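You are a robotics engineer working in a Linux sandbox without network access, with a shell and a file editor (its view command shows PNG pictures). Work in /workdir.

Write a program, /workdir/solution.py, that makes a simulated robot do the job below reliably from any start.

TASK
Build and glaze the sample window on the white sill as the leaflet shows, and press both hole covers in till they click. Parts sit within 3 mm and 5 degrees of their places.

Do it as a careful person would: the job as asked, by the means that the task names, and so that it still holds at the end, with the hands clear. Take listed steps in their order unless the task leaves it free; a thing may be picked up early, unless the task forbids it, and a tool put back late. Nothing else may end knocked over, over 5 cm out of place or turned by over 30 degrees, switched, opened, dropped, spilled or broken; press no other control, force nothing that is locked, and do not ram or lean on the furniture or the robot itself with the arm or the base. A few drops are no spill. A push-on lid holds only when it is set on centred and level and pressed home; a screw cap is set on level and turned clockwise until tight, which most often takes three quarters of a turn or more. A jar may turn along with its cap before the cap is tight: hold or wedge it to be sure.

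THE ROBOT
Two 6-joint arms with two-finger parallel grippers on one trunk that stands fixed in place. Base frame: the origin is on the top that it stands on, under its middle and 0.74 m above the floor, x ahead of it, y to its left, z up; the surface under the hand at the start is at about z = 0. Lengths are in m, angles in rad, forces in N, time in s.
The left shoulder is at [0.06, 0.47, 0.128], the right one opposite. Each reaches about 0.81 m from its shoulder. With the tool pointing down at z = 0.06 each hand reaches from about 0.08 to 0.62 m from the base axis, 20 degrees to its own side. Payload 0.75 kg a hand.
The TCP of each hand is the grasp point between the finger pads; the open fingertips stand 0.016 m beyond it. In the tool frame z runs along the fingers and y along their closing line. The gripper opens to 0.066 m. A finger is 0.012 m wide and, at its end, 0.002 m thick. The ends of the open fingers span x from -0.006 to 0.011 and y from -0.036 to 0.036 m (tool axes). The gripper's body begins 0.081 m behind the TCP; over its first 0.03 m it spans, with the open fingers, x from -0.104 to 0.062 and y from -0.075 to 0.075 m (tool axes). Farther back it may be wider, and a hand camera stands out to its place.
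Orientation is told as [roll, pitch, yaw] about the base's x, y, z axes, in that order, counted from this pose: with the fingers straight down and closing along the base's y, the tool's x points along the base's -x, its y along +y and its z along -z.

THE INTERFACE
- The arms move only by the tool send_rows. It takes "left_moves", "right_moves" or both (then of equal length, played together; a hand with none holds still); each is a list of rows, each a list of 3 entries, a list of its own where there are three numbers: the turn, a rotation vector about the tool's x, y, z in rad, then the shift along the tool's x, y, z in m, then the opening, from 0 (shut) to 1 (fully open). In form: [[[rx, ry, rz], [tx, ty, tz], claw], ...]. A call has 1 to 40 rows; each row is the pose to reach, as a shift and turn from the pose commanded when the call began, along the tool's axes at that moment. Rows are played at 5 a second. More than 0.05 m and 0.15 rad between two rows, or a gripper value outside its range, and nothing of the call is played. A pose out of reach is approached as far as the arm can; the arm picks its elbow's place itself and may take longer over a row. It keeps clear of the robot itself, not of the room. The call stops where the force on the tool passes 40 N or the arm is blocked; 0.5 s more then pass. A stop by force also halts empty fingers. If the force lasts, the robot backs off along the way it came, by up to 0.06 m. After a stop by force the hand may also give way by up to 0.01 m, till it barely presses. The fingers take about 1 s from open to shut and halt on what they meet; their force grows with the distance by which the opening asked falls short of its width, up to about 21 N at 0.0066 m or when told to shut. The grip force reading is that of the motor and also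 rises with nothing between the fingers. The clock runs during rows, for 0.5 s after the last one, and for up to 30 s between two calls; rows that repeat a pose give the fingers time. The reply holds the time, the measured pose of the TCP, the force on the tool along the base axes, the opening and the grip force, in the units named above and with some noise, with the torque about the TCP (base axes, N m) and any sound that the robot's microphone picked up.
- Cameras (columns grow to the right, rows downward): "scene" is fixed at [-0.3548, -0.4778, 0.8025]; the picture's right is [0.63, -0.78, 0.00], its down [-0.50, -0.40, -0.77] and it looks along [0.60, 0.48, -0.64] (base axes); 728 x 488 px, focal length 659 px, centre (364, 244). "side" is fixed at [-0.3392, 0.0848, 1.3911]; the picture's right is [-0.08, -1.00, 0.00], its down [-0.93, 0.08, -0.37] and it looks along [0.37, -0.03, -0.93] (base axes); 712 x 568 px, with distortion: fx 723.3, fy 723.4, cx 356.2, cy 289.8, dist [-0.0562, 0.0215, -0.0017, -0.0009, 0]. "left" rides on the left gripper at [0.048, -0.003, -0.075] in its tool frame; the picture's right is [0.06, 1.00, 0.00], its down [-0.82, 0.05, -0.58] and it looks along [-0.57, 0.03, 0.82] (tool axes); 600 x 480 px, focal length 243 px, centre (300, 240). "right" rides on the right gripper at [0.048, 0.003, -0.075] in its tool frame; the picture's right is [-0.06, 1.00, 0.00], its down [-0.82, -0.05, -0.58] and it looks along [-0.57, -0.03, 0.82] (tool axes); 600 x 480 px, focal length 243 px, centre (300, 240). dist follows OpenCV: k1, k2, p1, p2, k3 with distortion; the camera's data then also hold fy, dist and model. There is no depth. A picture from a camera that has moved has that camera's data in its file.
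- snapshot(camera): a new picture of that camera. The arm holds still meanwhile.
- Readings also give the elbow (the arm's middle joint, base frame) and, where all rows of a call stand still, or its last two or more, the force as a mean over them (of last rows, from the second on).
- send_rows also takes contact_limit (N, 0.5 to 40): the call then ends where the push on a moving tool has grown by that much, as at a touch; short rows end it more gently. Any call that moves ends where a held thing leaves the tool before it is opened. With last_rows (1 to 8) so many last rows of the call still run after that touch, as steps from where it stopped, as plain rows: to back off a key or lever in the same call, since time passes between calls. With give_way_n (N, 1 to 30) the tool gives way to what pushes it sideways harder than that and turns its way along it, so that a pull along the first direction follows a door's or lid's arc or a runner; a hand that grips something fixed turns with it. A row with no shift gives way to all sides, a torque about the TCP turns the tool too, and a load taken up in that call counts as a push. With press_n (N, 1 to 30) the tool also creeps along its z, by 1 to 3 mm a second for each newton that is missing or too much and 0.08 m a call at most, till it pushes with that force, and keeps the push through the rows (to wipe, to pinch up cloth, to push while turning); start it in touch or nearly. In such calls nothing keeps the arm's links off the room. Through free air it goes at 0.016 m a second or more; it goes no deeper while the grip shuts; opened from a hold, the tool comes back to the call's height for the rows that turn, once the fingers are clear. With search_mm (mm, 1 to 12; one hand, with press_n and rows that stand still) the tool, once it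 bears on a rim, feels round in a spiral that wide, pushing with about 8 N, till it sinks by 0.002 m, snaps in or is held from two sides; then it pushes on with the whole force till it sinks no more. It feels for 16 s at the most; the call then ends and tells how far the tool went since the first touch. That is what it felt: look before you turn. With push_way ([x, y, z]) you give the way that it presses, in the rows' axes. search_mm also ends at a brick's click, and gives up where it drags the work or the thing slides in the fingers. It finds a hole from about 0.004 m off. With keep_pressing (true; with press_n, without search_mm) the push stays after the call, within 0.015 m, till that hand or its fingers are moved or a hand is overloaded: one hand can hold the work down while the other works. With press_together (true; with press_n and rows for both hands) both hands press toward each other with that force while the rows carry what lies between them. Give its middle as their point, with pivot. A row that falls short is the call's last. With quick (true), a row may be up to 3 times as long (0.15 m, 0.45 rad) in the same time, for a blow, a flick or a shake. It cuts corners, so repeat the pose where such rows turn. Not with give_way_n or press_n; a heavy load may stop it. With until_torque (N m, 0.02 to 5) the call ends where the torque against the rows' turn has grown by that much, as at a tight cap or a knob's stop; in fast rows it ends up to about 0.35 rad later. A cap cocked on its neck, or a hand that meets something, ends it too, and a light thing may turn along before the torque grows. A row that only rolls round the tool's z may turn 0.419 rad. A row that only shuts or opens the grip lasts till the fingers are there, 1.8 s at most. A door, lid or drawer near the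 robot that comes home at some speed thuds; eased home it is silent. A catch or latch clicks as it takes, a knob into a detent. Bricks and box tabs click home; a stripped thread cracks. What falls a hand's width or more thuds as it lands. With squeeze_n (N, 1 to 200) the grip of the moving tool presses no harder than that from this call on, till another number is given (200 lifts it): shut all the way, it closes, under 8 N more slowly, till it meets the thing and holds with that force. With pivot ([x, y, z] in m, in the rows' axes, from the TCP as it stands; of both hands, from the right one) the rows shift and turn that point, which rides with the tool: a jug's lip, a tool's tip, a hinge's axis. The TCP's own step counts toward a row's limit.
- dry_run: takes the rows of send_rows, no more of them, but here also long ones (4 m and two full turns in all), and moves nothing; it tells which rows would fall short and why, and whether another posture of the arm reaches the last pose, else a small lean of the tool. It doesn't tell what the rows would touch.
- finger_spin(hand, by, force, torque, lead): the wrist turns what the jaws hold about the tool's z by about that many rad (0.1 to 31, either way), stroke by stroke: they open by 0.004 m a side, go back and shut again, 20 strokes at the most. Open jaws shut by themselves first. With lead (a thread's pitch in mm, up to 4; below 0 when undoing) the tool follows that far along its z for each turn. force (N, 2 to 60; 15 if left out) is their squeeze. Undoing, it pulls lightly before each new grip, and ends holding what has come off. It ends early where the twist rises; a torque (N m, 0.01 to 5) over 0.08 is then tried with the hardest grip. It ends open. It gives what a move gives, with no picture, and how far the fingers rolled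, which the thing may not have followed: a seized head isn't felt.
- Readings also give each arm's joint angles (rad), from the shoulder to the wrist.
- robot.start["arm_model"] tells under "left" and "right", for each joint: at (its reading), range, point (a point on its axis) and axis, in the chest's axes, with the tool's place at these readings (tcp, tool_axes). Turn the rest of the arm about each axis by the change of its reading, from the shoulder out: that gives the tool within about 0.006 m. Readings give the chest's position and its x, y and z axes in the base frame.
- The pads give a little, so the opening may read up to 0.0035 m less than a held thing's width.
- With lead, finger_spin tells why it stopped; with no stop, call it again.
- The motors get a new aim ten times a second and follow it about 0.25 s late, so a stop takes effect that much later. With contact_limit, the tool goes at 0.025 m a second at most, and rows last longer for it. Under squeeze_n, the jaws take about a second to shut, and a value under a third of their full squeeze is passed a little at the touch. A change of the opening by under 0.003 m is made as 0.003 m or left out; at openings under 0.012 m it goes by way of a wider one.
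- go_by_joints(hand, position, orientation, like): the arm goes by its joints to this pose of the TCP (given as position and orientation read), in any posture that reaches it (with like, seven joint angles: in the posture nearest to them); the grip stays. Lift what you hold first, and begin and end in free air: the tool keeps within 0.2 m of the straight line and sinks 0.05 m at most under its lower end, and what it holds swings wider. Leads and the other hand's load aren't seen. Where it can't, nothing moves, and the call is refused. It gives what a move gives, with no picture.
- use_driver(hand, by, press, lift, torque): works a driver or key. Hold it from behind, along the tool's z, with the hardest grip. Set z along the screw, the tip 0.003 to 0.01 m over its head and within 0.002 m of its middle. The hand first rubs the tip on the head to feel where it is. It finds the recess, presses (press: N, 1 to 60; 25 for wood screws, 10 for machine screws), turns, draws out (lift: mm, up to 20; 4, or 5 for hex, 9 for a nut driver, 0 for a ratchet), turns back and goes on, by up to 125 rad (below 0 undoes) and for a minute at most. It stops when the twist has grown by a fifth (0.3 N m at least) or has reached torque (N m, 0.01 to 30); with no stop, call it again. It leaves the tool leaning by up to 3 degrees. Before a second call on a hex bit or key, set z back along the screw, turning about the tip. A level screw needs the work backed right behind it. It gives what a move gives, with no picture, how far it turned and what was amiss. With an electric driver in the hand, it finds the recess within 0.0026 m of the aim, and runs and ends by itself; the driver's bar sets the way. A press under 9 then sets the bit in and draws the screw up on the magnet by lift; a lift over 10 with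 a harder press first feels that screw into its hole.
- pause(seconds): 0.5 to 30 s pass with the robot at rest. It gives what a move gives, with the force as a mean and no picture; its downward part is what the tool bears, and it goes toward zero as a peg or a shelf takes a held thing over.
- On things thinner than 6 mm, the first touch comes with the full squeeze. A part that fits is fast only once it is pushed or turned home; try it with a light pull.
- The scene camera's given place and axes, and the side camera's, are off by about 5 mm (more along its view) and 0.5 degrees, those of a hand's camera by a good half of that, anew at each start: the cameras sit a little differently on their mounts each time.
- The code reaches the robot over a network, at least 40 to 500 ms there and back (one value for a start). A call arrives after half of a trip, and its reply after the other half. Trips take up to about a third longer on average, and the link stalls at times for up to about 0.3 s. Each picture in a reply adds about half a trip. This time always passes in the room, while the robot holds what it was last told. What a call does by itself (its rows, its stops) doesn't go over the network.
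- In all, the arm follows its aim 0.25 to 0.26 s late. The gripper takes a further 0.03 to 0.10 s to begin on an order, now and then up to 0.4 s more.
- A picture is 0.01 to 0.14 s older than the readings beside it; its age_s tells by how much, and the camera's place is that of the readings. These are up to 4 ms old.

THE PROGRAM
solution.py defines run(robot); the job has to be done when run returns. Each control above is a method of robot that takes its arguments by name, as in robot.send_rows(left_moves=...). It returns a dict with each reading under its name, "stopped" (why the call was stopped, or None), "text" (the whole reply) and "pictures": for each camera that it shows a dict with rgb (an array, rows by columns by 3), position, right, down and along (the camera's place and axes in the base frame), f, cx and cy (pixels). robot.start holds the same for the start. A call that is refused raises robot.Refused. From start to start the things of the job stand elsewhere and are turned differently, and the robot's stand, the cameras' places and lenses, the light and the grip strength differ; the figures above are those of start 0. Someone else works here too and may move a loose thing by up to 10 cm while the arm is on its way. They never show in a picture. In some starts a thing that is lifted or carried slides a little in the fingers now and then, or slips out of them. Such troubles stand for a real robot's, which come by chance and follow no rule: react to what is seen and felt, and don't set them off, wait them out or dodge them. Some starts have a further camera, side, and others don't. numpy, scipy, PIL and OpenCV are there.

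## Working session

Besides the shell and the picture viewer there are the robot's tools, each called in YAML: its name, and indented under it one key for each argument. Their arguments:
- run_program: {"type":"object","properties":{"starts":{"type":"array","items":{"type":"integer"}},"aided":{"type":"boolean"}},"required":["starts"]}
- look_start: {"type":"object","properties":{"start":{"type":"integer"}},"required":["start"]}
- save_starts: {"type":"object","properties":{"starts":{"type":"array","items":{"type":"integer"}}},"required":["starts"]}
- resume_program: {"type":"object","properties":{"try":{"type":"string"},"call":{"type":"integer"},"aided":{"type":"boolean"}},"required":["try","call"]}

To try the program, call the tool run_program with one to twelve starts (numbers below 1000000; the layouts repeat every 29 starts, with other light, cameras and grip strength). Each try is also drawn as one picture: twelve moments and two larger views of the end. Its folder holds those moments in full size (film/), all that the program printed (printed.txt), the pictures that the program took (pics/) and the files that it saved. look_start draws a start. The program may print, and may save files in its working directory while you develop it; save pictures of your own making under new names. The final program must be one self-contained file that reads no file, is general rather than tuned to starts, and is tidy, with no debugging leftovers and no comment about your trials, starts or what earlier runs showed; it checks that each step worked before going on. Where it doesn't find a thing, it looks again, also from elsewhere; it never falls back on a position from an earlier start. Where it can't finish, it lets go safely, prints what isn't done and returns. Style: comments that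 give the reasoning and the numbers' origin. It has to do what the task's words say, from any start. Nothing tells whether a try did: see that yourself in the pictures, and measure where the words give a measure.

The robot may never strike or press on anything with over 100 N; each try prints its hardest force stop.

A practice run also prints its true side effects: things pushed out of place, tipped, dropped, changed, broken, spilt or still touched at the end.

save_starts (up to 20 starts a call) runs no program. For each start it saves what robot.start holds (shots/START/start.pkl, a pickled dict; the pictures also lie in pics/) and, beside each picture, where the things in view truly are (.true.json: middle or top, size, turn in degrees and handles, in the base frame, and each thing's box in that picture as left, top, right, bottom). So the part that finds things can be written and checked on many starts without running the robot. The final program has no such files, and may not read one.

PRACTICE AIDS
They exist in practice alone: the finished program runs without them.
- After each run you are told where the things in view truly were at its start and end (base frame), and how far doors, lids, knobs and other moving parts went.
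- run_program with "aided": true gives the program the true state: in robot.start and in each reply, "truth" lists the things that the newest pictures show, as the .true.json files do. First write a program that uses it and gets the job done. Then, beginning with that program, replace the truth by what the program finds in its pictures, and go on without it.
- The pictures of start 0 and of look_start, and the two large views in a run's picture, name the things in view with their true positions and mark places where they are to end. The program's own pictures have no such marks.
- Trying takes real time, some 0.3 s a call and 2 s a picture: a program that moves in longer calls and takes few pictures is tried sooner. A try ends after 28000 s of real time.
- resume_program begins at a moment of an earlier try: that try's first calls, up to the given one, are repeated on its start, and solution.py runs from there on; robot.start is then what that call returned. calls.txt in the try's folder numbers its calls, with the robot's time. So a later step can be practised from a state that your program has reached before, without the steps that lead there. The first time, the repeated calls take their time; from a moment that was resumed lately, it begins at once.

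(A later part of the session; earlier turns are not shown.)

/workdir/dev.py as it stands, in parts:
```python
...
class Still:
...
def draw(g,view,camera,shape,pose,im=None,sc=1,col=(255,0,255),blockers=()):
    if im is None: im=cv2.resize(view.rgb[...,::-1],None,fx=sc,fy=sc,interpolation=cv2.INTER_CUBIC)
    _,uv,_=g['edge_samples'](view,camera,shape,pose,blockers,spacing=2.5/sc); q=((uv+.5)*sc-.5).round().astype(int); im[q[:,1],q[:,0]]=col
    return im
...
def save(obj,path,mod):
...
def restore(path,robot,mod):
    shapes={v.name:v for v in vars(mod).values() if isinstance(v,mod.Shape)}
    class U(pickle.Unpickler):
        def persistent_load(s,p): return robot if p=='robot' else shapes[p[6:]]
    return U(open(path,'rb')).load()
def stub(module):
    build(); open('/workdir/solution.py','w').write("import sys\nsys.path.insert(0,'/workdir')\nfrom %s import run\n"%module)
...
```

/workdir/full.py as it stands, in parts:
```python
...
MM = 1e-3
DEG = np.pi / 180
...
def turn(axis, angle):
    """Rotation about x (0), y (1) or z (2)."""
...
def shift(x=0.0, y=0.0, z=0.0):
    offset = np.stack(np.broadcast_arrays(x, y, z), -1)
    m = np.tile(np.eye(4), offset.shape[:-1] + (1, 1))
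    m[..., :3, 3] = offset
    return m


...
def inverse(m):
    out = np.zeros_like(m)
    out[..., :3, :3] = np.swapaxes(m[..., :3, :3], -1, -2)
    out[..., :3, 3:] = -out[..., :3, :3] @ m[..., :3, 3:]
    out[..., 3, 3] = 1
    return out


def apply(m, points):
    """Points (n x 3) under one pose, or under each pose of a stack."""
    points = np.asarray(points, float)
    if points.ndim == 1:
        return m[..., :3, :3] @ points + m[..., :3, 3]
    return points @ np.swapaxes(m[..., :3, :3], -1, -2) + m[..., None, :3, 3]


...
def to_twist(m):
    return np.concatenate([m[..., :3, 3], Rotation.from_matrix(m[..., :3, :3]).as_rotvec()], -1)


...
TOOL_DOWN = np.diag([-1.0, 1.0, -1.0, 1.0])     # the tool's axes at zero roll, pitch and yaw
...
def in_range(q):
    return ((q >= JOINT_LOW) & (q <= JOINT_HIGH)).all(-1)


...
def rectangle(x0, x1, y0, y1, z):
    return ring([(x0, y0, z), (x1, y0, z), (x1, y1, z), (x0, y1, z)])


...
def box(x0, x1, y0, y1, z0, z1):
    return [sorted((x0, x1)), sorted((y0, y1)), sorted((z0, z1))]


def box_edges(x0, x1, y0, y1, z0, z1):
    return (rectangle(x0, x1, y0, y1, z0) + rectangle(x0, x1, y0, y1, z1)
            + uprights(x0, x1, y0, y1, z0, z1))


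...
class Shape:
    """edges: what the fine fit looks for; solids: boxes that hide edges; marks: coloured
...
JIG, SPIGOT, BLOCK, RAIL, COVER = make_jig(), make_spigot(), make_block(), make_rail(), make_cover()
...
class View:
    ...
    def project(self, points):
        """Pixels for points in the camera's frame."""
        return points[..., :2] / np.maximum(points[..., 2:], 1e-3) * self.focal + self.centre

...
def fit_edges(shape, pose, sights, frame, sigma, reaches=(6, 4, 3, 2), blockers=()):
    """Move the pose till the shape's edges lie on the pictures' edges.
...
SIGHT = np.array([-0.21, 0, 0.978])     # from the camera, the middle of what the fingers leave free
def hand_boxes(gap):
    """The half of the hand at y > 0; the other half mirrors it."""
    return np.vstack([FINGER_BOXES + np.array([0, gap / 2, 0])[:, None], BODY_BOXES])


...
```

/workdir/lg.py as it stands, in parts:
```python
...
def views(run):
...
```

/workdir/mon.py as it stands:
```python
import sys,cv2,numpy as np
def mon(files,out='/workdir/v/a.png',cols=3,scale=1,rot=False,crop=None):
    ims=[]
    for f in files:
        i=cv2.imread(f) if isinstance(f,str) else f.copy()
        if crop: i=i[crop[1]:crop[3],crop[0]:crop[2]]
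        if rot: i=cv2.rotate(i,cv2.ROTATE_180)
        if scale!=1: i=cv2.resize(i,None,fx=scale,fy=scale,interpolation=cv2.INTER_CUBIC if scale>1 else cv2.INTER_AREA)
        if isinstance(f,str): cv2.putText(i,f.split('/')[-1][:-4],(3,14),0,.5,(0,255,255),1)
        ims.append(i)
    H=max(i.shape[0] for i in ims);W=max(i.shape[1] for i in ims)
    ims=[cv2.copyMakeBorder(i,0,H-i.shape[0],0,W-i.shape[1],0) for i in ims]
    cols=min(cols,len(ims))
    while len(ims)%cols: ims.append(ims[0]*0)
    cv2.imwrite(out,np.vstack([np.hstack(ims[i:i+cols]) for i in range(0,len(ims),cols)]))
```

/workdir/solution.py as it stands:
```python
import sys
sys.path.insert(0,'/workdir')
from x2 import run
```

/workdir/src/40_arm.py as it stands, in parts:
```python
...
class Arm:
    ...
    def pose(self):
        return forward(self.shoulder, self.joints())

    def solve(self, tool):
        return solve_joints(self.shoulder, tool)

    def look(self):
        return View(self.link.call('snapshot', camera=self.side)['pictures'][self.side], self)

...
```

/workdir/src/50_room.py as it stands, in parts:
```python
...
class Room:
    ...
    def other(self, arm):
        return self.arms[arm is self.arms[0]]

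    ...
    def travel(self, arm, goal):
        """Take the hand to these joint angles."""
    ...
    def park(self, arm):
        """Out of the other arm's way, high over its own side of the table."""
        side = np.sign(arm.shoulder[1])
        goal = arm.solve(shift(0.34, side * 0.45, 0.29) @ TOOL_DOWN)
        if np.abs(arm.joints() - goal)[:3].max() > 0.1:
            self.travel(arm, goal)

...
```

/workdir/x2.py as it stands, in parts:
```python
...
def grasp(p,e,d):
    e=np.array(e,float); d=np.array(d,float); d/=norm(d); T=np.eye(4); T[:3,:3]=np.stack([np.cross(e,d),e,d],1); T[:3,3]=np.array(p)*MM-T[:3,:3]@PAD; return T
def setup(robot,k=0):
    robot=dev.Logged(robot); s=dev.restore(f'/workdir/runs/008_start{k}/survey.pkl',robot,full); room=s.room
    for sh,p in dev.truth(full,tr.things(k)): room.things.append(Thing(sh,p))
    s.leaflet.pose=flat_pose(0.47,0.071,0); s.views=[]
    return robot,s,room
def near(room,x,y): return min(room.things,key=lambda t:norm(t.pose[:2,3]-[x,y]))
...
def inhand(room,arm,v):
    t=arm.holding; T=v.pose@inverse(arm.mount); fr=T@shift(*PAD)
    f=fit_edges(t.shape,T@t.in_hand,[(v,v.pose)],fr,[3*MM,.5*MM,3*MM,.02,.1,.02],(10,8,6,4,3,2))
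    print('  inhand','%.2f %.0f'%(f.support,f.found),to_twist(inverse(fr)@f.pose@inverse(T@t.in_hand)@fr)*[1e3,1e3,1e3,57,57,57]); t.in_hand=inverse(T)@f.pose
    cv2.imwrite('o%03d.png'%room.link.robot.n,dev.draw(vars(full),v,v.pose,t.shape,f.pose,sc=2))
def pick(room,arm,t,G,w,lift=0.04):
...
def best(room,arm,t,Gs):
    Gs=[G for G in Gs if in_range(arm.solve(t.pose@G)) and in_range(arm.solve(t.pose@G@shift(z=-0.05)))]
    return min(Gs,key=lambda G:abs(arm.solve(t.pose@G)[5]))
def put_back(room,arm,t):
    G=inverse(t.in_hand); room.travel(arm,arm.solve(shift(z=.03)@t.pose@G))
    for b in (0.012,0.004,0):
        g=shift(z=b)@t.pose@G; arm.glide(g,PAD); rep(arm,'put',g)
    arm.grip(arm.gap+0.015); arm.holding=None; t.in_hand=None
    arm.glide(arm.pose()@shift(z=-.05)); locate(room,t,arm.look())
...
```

View /workdir/v/a.png

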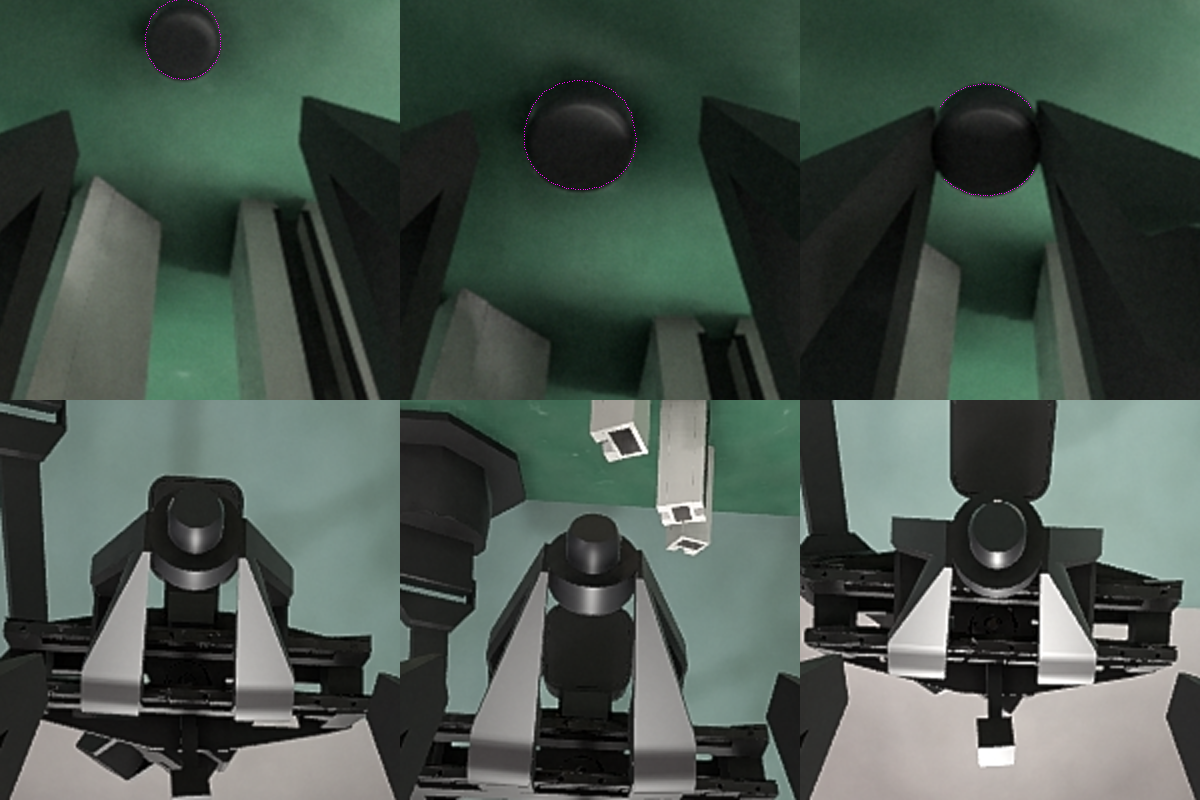

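```bash
cd /workdir && cat > x3.py <<'E'
from x2 import *
def eye(room,o,c,U,d):
    U=U.copy(); U[:3,3]=c-U[:3,:3]@(o.mount[:3,3]+d*SIGHT); q=o.solve(U); print('eye',q)
    if in_range(q):
        try: room.travel(o,q); v=o.look(); a=room.other(o); V.append((v,a.pose(),a.gap,a.holding and (a.holding.shape,a.pose()@a.holding.in_hand)))
        except Trouble as e: print(e)
V=[]
def run(robot):
    robot,s,room=setup(robot); L,R=room.arms
    room.park(R)
    for yaw in (0,90,180):
        T=shift(0.27,0.13,0.25)@turn(2,yaw*DEG)@TOOL_DOWN
        q=L.solve(T)
        if not in_range(q): T=shift(0.27,0.13,0.25)@turn(2,(yaw-360)*DEG+.4)@TOOL_DOWN; q=L.solve(T)
        if not in_range(q): continue
        room.travel(L,q)
        eye(room,R,apply(L.pose(),[0,0,-.085]),turn(0,100*DEG)@turn(2,90*DEG)@TOOL_DOWN,.25)
    room.park(R)
    t=near(room,.122,.264)
    G=best(room,L,t,[grasp((0,0,15),(0,e,0),(0,0,-1)) for e in(-1,1)])
    pick(room,L,t,G,22)
    room.travel(L,L.solve(shift(0.25,0,0.30)@turn(0,-60*DEG)@turn(2,90*DEG)@TOOL_DOWN))
    for tilt in (90,55,35): eye(room,R,apply(L.pose()@t.in_hand,t.shape.middle),turn(0,tilt*DEG)@turn(2,90*DEG)@TOOL_DOWN,.115)
    room.park(R); put_back(room,L,t)
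    t=near(room,.164,.041)
    G=best(room,L,t,[grasp((0,0,27),(0,e,0),(.4,0,-1)) for e in(-1,1)])
    pick(room,L,t,G,36,.05)
    room.travel(L,L.solve(shift(0.25,0.07,0.28)@turn(2,-90*DEG)@inverse(t.in_hand))); inhand(room,L,L.look())
    P=L.pose()@t.in_hand; print(to_twist(P))
    for yaw,tilt in((0,110),(-50,100),(-80,100),(-80,120)):
        eye(room,R,apply(P,[.17,0,.01]),turn(2,yaw*DEG)@turn(0,tilt*DEG)@turn(2,90*DEG)@TOOL_DOWN,.125)
    eye(room,R,apply(P,[.03,0,.01]),turn(2,-30*DEG)@turn(0,110*DEG)@turn(2,90*DEG)@TOOL_DOWN,.26)
    dev.save(V,'views.pkl',full)
    room.park(R); put_back(room,L,t)
E
python3 -c "import dev; dev.stub('x3')"
```

```text
(no output)
```

resume_program:
  try: "008_start0"
  call: 54

```text
start 0: the program crashed; ended at 260 s after 48 calls; force stops 0; side effects: none; picture: runs/010_start0/film.png
truly, at the start (base frame, m): frame spigot middle [0.417, 0.017, 0.023], turned -64.0 degrees; white window stile middle [0.268, -0.239, 0.052], turned -155.0 degrees; frame spigot middle [0.034, 0.094, 0.023], turned 165.0 degrees; white window mullion middle [0.334, -0.336, 0.052], turned 20.0 degrees; frame spigot middle [0.357, -0.102, 0.023], turned -64.0 degrees; white window stile middle [0.355, -0.404, 0.052], turned -111.0 degrees; blue setting block middle [0.085, 0.094, 0.009], turned 15.0 degrees; blue setting block middle [0.122, 0.264, 0.009], turned -21.0 degrees; blue setting block middle [0.186, 0.384, 0.009], turned 89.0 degrees; blue setting block middle [0.369, 0.104, 0.009], turned -86.0 degrees; green tinted pane middle [0.321, 0.415, 0.055], turned -90.0 degrees; blue tinted pane middle [0.381, 0.415, 0.055], turned -90.0 degrees; white head rail middle [0.164, 0.041, 0.019], turned -92.0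 degrees; black hole cover middle [0.502, -0.301, 0.008], turned 136.0 degrees; black hole cover middle [0.271, -0.403, 0.008], turned 27.0 degrees; leaflet middle [0.566, 0.071, 0.133], turned -90.0 degrees
truly, at the end (base frame, m): frame spigot middle [0.417, 0.017, 0.023], turned -64.0 degrees; white window stile middle [0.268, -0.239, 0.052], turned -155.0 degrees; frame spigot middle [0.034, 0.094, 0.023], turned 165.0 degrees; white window mullion middle [0.334, -0.336, 0.052], turned 20.0 degrees; frame spigot middle [0.357, -0.102, 0.023], turned -64.0 degrees; white window stile middle [0.355, -0.404, 0.052], turned -111.0 degrees; blue setting block middle [0.085, 0.094, 0.009], turned 15.0 degrees; blue setting block middle [0.122, 0.264, 0.009], turned -21.0 degrees; blue setting block middle [0.186, 0.384, 0.009], turned 89.0 degrees; blue setting block middle [0.369, 0.104, 0.009], turned -86.0 degrees; green tinted pane middle [0.321, 0.415, 0.055], turned -90.0 degrees; blue tinted pane middle [0.381, 0.415, 0.055], turned -90.0 degrees; white head rail middle [0.214, 0.027, 0.019], turned -90.0 degrees; black hole cover middle [0.502, -0.301, 0.008], turned 136.0 degrees; black hole cover middle [0.271, -0.403, 0.008], turned 27.0 degrees; leaflet middle [0.566, 0.071, 0.133], turned -90.0 degrees
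 ] rot [-0.11 -0.25 -0.22] F [-0.4, -0.7, 4.2] gap 0.0461 
  locate setting block 0.85 153 [ 0.27  0.    0.4   0.12 -0.03  0.06]
12 shut miss [-0.81  0.62 -1.7 ] rot [ 0.22 -0.2  -0.1 ] F [1.8, -4.2, 4.2] gap 0.021 
13 lift miss [-0.18  0.94 -1.84] rot [ 0.02 -0.02 -0.1 ] F [0.6, -0.3, -7.7] gap 0.021 
  inhand 0.81 122 [-0.27 -0.38 -1.09 -0.01  0.11  0.08]
eye [ 0.86 -0.15  2.12  1.99  0.8  -2.15]
eye [ 0.96 -0.08  1.59  0.65  0.88 -0.83]
eye [ 1.05  0.15  1.12  0.3   1.34 -0.51]
25 put miss [ 0.54 -0.36 -0.3 ] rot [-0.13 -0.29  0.17] F [0.4, -1.3, 4.1] gap 0.021 
26 put miss [ 0.43 -0.34 -0.52] rot [-0.   -0.18  0.09] F [0.7, -1.2, 4.6] gap 0.021 
27 put miss [ 0.09 -0.02 -0.25] rot [ 0.04 -0.27  0.05] F [1.0, 1.4, 14.1] gap 0.021 
  locate setting block 0.96 128 [ 0.09 -0.14  0.27  0.03 -0.02  0.13]
  locate head rail 0.98 294 [ 0.88  0.66 -0.03 -0.04  0.01  0.25]
33 down miss [ 0.96  0.21 -1.14] rot [-0.07 -0.3   0.03] F [-0.1, -1.3, 4.9] gap 0.06 
34 down miss [-0.2   1.78 -2.63] rot [ 0.25 -0.18  0.12] F [-2.9, 7.9, 2.2] gap 0.06 
35 down miss [ 0.48 -0.23 -1.23] rot [ 0.24 -0.3   0.06] F [-1.5, 9.2, 2.0] gap 0.06 
  locate head rail 0.97 300 [ 0.09 -1.58 -0.32  0.01 -0.    0.04]
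37 shut miss [-0.27 -1.08 -1.01] rot [ 0.09 -0.02  0.18] F [-3.8, 10.9, 1.2] gap 0.0357 
38 lift miss [-1.67  1.3  -8.96] rot [ 0.81  0.46 -0.02] F [0.3, -1.5, -10.5] gap 0.0357 
  inhand 0.98 268 [ 0.67  0.27 -0.12  0.04 -0.4   0.  ]
  inhand 0.97 268 [ 0.52  0.02 -0.2  -0.09 -0.03  0.03]
[ 0.25  0.07  0.28  0.01  0.01 -1.57]
eye [ 0.6  -0.12  2.49  2.24  1.44 -2.52]
eye [ 1.57 -0.33  2.49 -2.16  1.13  2.37]
eye [ 1.74  0.06  2.08 -1.72  1.66  2.13]
eye [ 1.67  0.25  2.17 -1.98  1.91  2.37]
eye [ 1.5   0.07  2.65 -2.72  1.54  2.96]
Traceback (most recent call last):
  File "/workdir/x3.py", line 34, in run
    room.park(R); put_back(room,L,t)
                  ~~~~~~~~^^^^^^^^^^
  File "/workdir/x2.py", line 42, in put_back
    G=inverse(t.in_hand); room.travel(arm,arm.solve(shift(z=.03)@t.pose@G))
                          ~~~~~~~~~~~^^^^^^^^^^^^^^^^^^^^^^^^^^^^^^^^^^^^^^
  File "/workdir/full.py", line 975, in travel
    raise Trouble(stopped)
full.Trouble: stopped in row 9 (left hand): the held thing left the tool; the commanded pose is now the measured one
```

```bash
cd /workdir && python3 -c "
from mon import mon
import dev,full,cv2,numpy as np
from full import *
V=dev.restore('runs/010_start0/views.pkl',dev.Still(None),full); print(len(V))
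# hand silhouettes on the tool's planes
ims=[]
for v,T,g,h in V[:3]:
    eye=apply(inverse(T),v.pose[:3,3]); print(eye)
    ax=0 if abs(eye[1])>abs(eye[0]) else 1
    U,Z=np.meshgrid(np.arange(-130,130,.5),np.arange(-260,40,.5)); P=np.zeros(U.shape+(3,)); P[...,ax]=U*MM; P[...,2]=Z*MM
    uv=v.project(apply(inverse(v.pose)@T,P.reshape(-1,3))).reshape(U.shape+(2,)).astype('f4')
    im=cv2.remap((255*(v.rgb[...,::-1]/255)**.6).astype('u1'),uv[...,0],uv[...,1],cv2.INTER_CUBIC)
    for u in range(-120,121,20): cv2.line(im,((u+130)*2,0),((u+130)*2,600 if u==0 else 8),(0,255,255)); cv2.putText(im,str(u),((u+130)*2-10,20),0,.3,(0,255,255))
    for z in range(-240,40,20): cv2.line(im,(0,(z+260)*2),(8,(z+260)*2),(0,255,255)); cv2.putText(im,str(z),(10,(z+260)*2+3),0,.3,(0,255,255))
    for b in hand_boxes(g): cv2.rectangle(im,(int(b[ax,0]*2000+260),int(b[2,0]*2000+520)),(int(b[ax,1]*2000+260),int(b[2,1]*2000+520)),(255,0,255))
    ims.append(im)
mon(ims,cols=3)
mon([cv2.resize(v.rgb[80:280,200:400,::-1],None,fx=2.4,fy=2.4,interpolation=cv2.INTER_CUBIC) for v,*_ in V[3:6]]+[v.rgb[:,60:540,::-1] for v,*_ in V[6:]],out='v/b.png',rot=True)
"
```

```text
5
[0.04 0.   0.12]
[0.1  0.   0.08]
[0.11 0.   0.05]
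```

View /workdir/v/a.png

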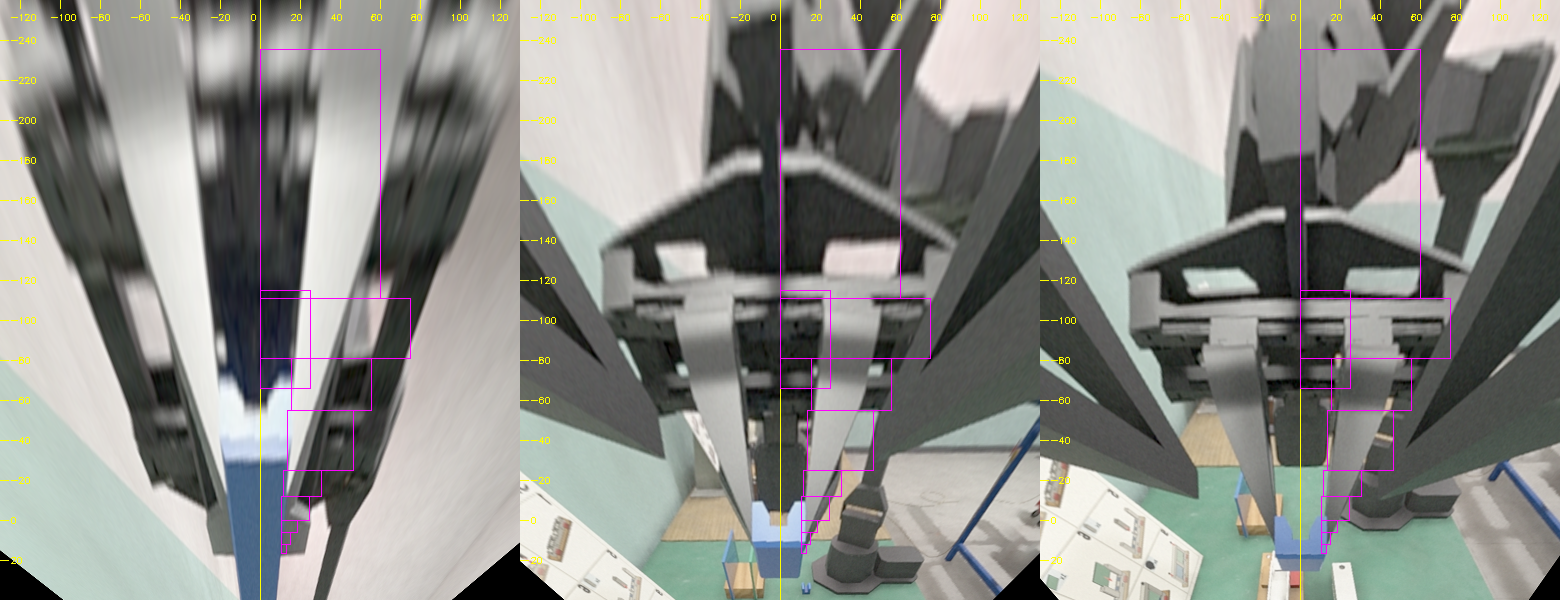

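View /workdir/v/b.png

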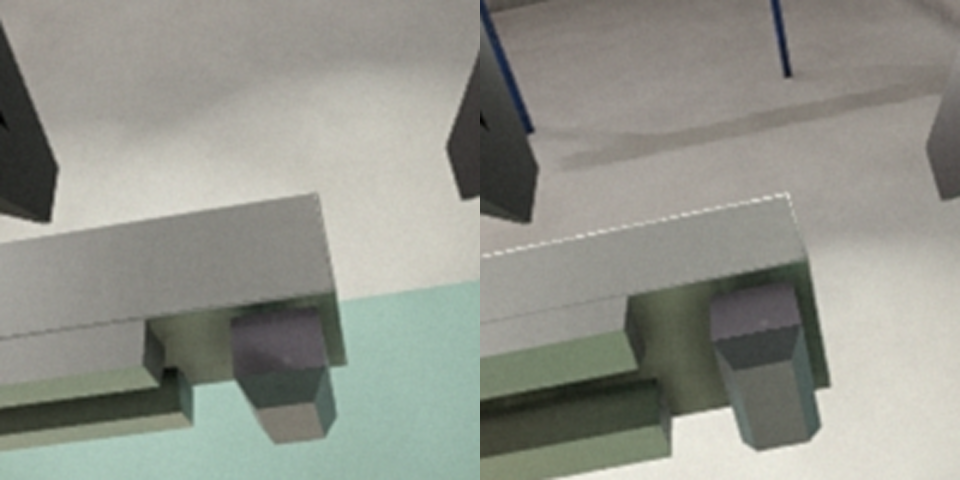

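```bash
cd /workdir && cat > m1.py <<'E'
from mon import mon
import dev,full,cv2,numpy as np
from full import *
V=dev.restore('runs/010_start0/views.pkl',dev.Still(None),full)
def rail(ch=3.5,cz=8,lipz=8.5,lipx=155.5,lipy=4):
    size=(-190,190,-18,18,15,37); e=box_edges(*size); so=[box(*size)]
    for x in(-178.2,0,178.2):
        e+=box_edges(x-8,x+8,-14,14,cz,15)+rectangle(x-8+ch,x+8-ch,-14+ch,14-ch,0)+[((x+8*i,14*j,cz),(x+(8-ch)*i,(14-ch)*j,0)) for i in(-1,1) for j in(-1,1)]
        so+=[box(x-8,x+8,-14,14,cz,15),box(x-8+ch,x+8-ch,-14+ch,14-ch,0,15)]
    for i in(-1,1):
        for j in(-1,1):
            b=(22.6*i,lipx*i,lipy*j,18*j,lipz,15); e+=box_edges(*b); so.append(box(*b))
    return Shape('r',e,so,[])
ims=[]
for v,T,g,(sh,P) in V:
    if sh is RAIL: sh=rail()
    f=fit_edges(sh,P,[(v,v.pose)],P@shift(.17 if sh.name=='r' else 0),[.004]*3+[.02]*3,(12,9,6,4,3,2,2))
    c=v.project(apply(inverse(v.pose)@f.pose,[.17,0,.015] if sh.name=='r' else [0,0,.009])).astype(int)
    v.rgb=(255*(v.rgb/255)**.7).astype('u1'); w=55 if sh.name=='r' else 36; sc=4 if sh.name=='r' else 6
    im=dev.draw(vars(full),v,v.pose,sh,f.pose,sc=sc); ims.append(im[(c[1]-w)*sc:(c[1]+w)*sc,(c[0]-w)*sc:(c[0]+w)*sc]); print(f.support)
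mon(ims,rot=True)
E
python3 m1.py
```

```text
0.6472444713119003
0.6766307747716735
0.6782819035925499
0.4716925592578282
0.4057034034907771
```

View /workdir/v/a.png

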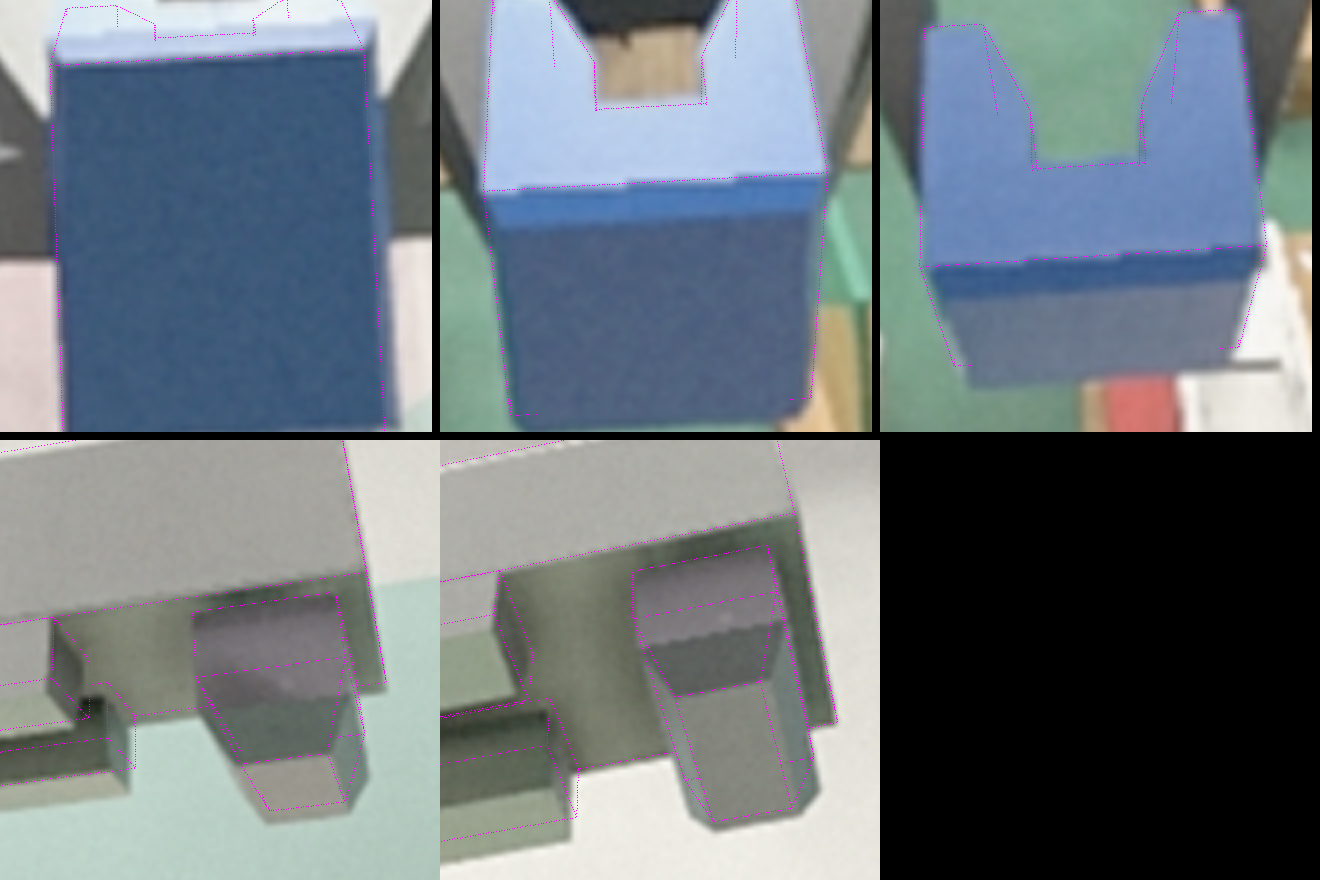

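```bash
cd /workdir && cat > x4.py <<'E'
from x3 import *
def run(robot):
    robot,s,room=setup(robot); L,R=room.arms
    room.park(R); L.opening=0.02
    for yaw in (0,-90,150):
        room.travel(L,L.solve(shift(0.27,0.15,0.22)@turn(2,yaw*DEG)@TOOL_DOWN))
        eye(room,R,apply(L.pose(),[0,0,-.03]),turn(0,70*DEG)@turn(2,90*DEG)@TOOL_DOWN,.30)
    dev.save(V,'views.pkl',full)
E
python3 -c "import dev; dev.stub('x4')"
```

```text
(no output)
```

resume_program:
  try: "008_start0"
  call: 54
  aided: true

```text
start 0: the program ran to its end; ended at 158 s after 10 calls; force stops 0; side effects: none; picture: runs/011_start0/film.png
truly, at the start (base frame, m): frame spigot middle [0.417, 0.017, 0.023], turned -64.0 degrees; white window stile middle [0.268, -0.239, 0.052], turned -155.0 degrees; frame spigot middle [0.034, 0.094, 0.023], turned 165.0 degrees; white window mullion middle [0.334, -0.336, 0.052], turned 20.0 degrees; frame spigot middle [0.357, -0.102, 0.023], turned -64.0 degrees; white window stile middle [0.355, -0.404, 0.052], turned -111.0 degrees; blue setting block middle [0.085, 0.094, 0.009], turned 15.0 degrees; blue setting block middle [0.122, 0.264, 0.009], turned -21.0 degrees; blue setting block middle [0.186, 0.384, 0.009], turned 89.0 degrees; blue setting block middle [0.369, 0.104, 0.009], turned -86.0 degrees; green tinted pane middle [0.321, 0.415, 0.055], turned -90.0 degrees; blue tinted pane middle [0.381, 0.415, 0.055], turned -90.0 degrees; white head rail middle [0.164, 0.041, 0.019], turned -92.0 degrees; black hole cover middle [0.502, -0.301, 0.008], turned 136.0 degrees; black hole cover middle [0.271, -0.403, 0.008], turned 27.0 degrees; leaflet middle [0.566, 0.071, 0.133], turned -90.0 degrees
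truly, at the end (base frame, m): frame spigot middle [0.417, 0.017, 0.023], turned -64.0 degrees; white window stile middle [0.268, -0.239, 0.052], turned -155.0 degrees; frame spigot middle [0.034, 0.094, 0.023], turned 165.0 degrees; white window mullion middle [0.334, -0.336, 0.052], turned 20.0 degrees; frame spigot middle [0.357, -0.102, 0.023], turned -64.0 degrees; white window stile middle [0.355, -0.404, 0.052], turned -111.0 degrees; blue setting block middle [0.085, 0.094, 0.009], turned 15.0 degrees; blue setting block middle [0.122, 0.264, 0.009], turned -21.0 degrees; blue setting block middle [0.186, 0.384, 0.009], turned 89.0 degrees; blue setting block middle [0.369, 0.104, 0.009], turned -86.0 degrees; green tinted pane middle [0.321, 0.415, 0.055], turned -90.0 degrees; blue tinted pane middle [0.381, 0.415, 0.055], turned -90.0 degrees; white head rail middle [0.164, 0.041, 0.019], turned -92.0 degrees; black hole cover middle [0.502, -0.301, 0.008], turned 136.0 degrees; black hole cover middle [0.271, -0.403, 0.008], turned 27.0 degrees; leaflet middle [0.566, 0.071, 0.133], turned -90.0 degrees
eye [ 0.8  -0.16  1.91  1.25  0.76 -1.47]
eye [ 0.8  -0.16  1.91  1.25  0.76 -1.47]
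eye [ 0.8  -0.16  1.91  1.25  0.76 -1.47]
```

```bash
cd /workdir && cat > m2.py <<'E'
from mon import mon
import dev,full,cv2,numpy as np
from full import *
V=dev.restore('runs/011_start0/views.pkl',dev.Still(None),full); print(len(V))
ims=[]
for v,T,g,h in V[:3]:
    eye=apply(inverse(T),v.pose[:3,3]); print(eye)
    ax=0 if abs(eye[1])>abs(eye[0]) else 1
    U,Z=np.meshgrid(np.arange(-130,130,.5),np.arange(-260,40,.5)); P=np.zeros(U.shape+(3,)); P[...,ax]=U*MM; P[...,2]=Z*MM
    uv=v.project(apply(inverse(v.pose)@T,P.reshape(-1,3))).reshape(U.shape+(2,)).astype('f4')
    im=cv2.remap((255*(v.rgb[...,::-1]/255)**.6).astype('u1'),uv[...,0],uv[...,1],cv2.INTER_CUBIC)
    for u in range(-120,121,20): cv2.line(im,((u+130)*2,0),((u+130)*2,600 if u==0 else 8),(0,255,255)); cv2.putText(im,str(u),((u+130)*2-10,20),0,.3,(0,0,255))
    for z in range(-240,40,20): cv2.line(im,(0,(z+260)*2),(8,(z+260)*2),(0,255,255)); cv2.putText(im,str(z),(10,(z+260)*2+3),0,.3,(0,0,255))
    for b in hand_boxes(g): cv2.rectangle(im,(int(b[ax,0]*2000+260),int(b[2,0]*2000+520)),(int(b[ax,1]*2000+260),int(b[2,1]*2000+520)),(255,0,255))
    ims.append(im)
mon(ims,cols=3)
E
python3 m2.py
```

```text
3
[ 0.   -0.3  -0.08]
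[-0.3  -0.   -0.07]
[ 0.15  0.26 -0.07]
```

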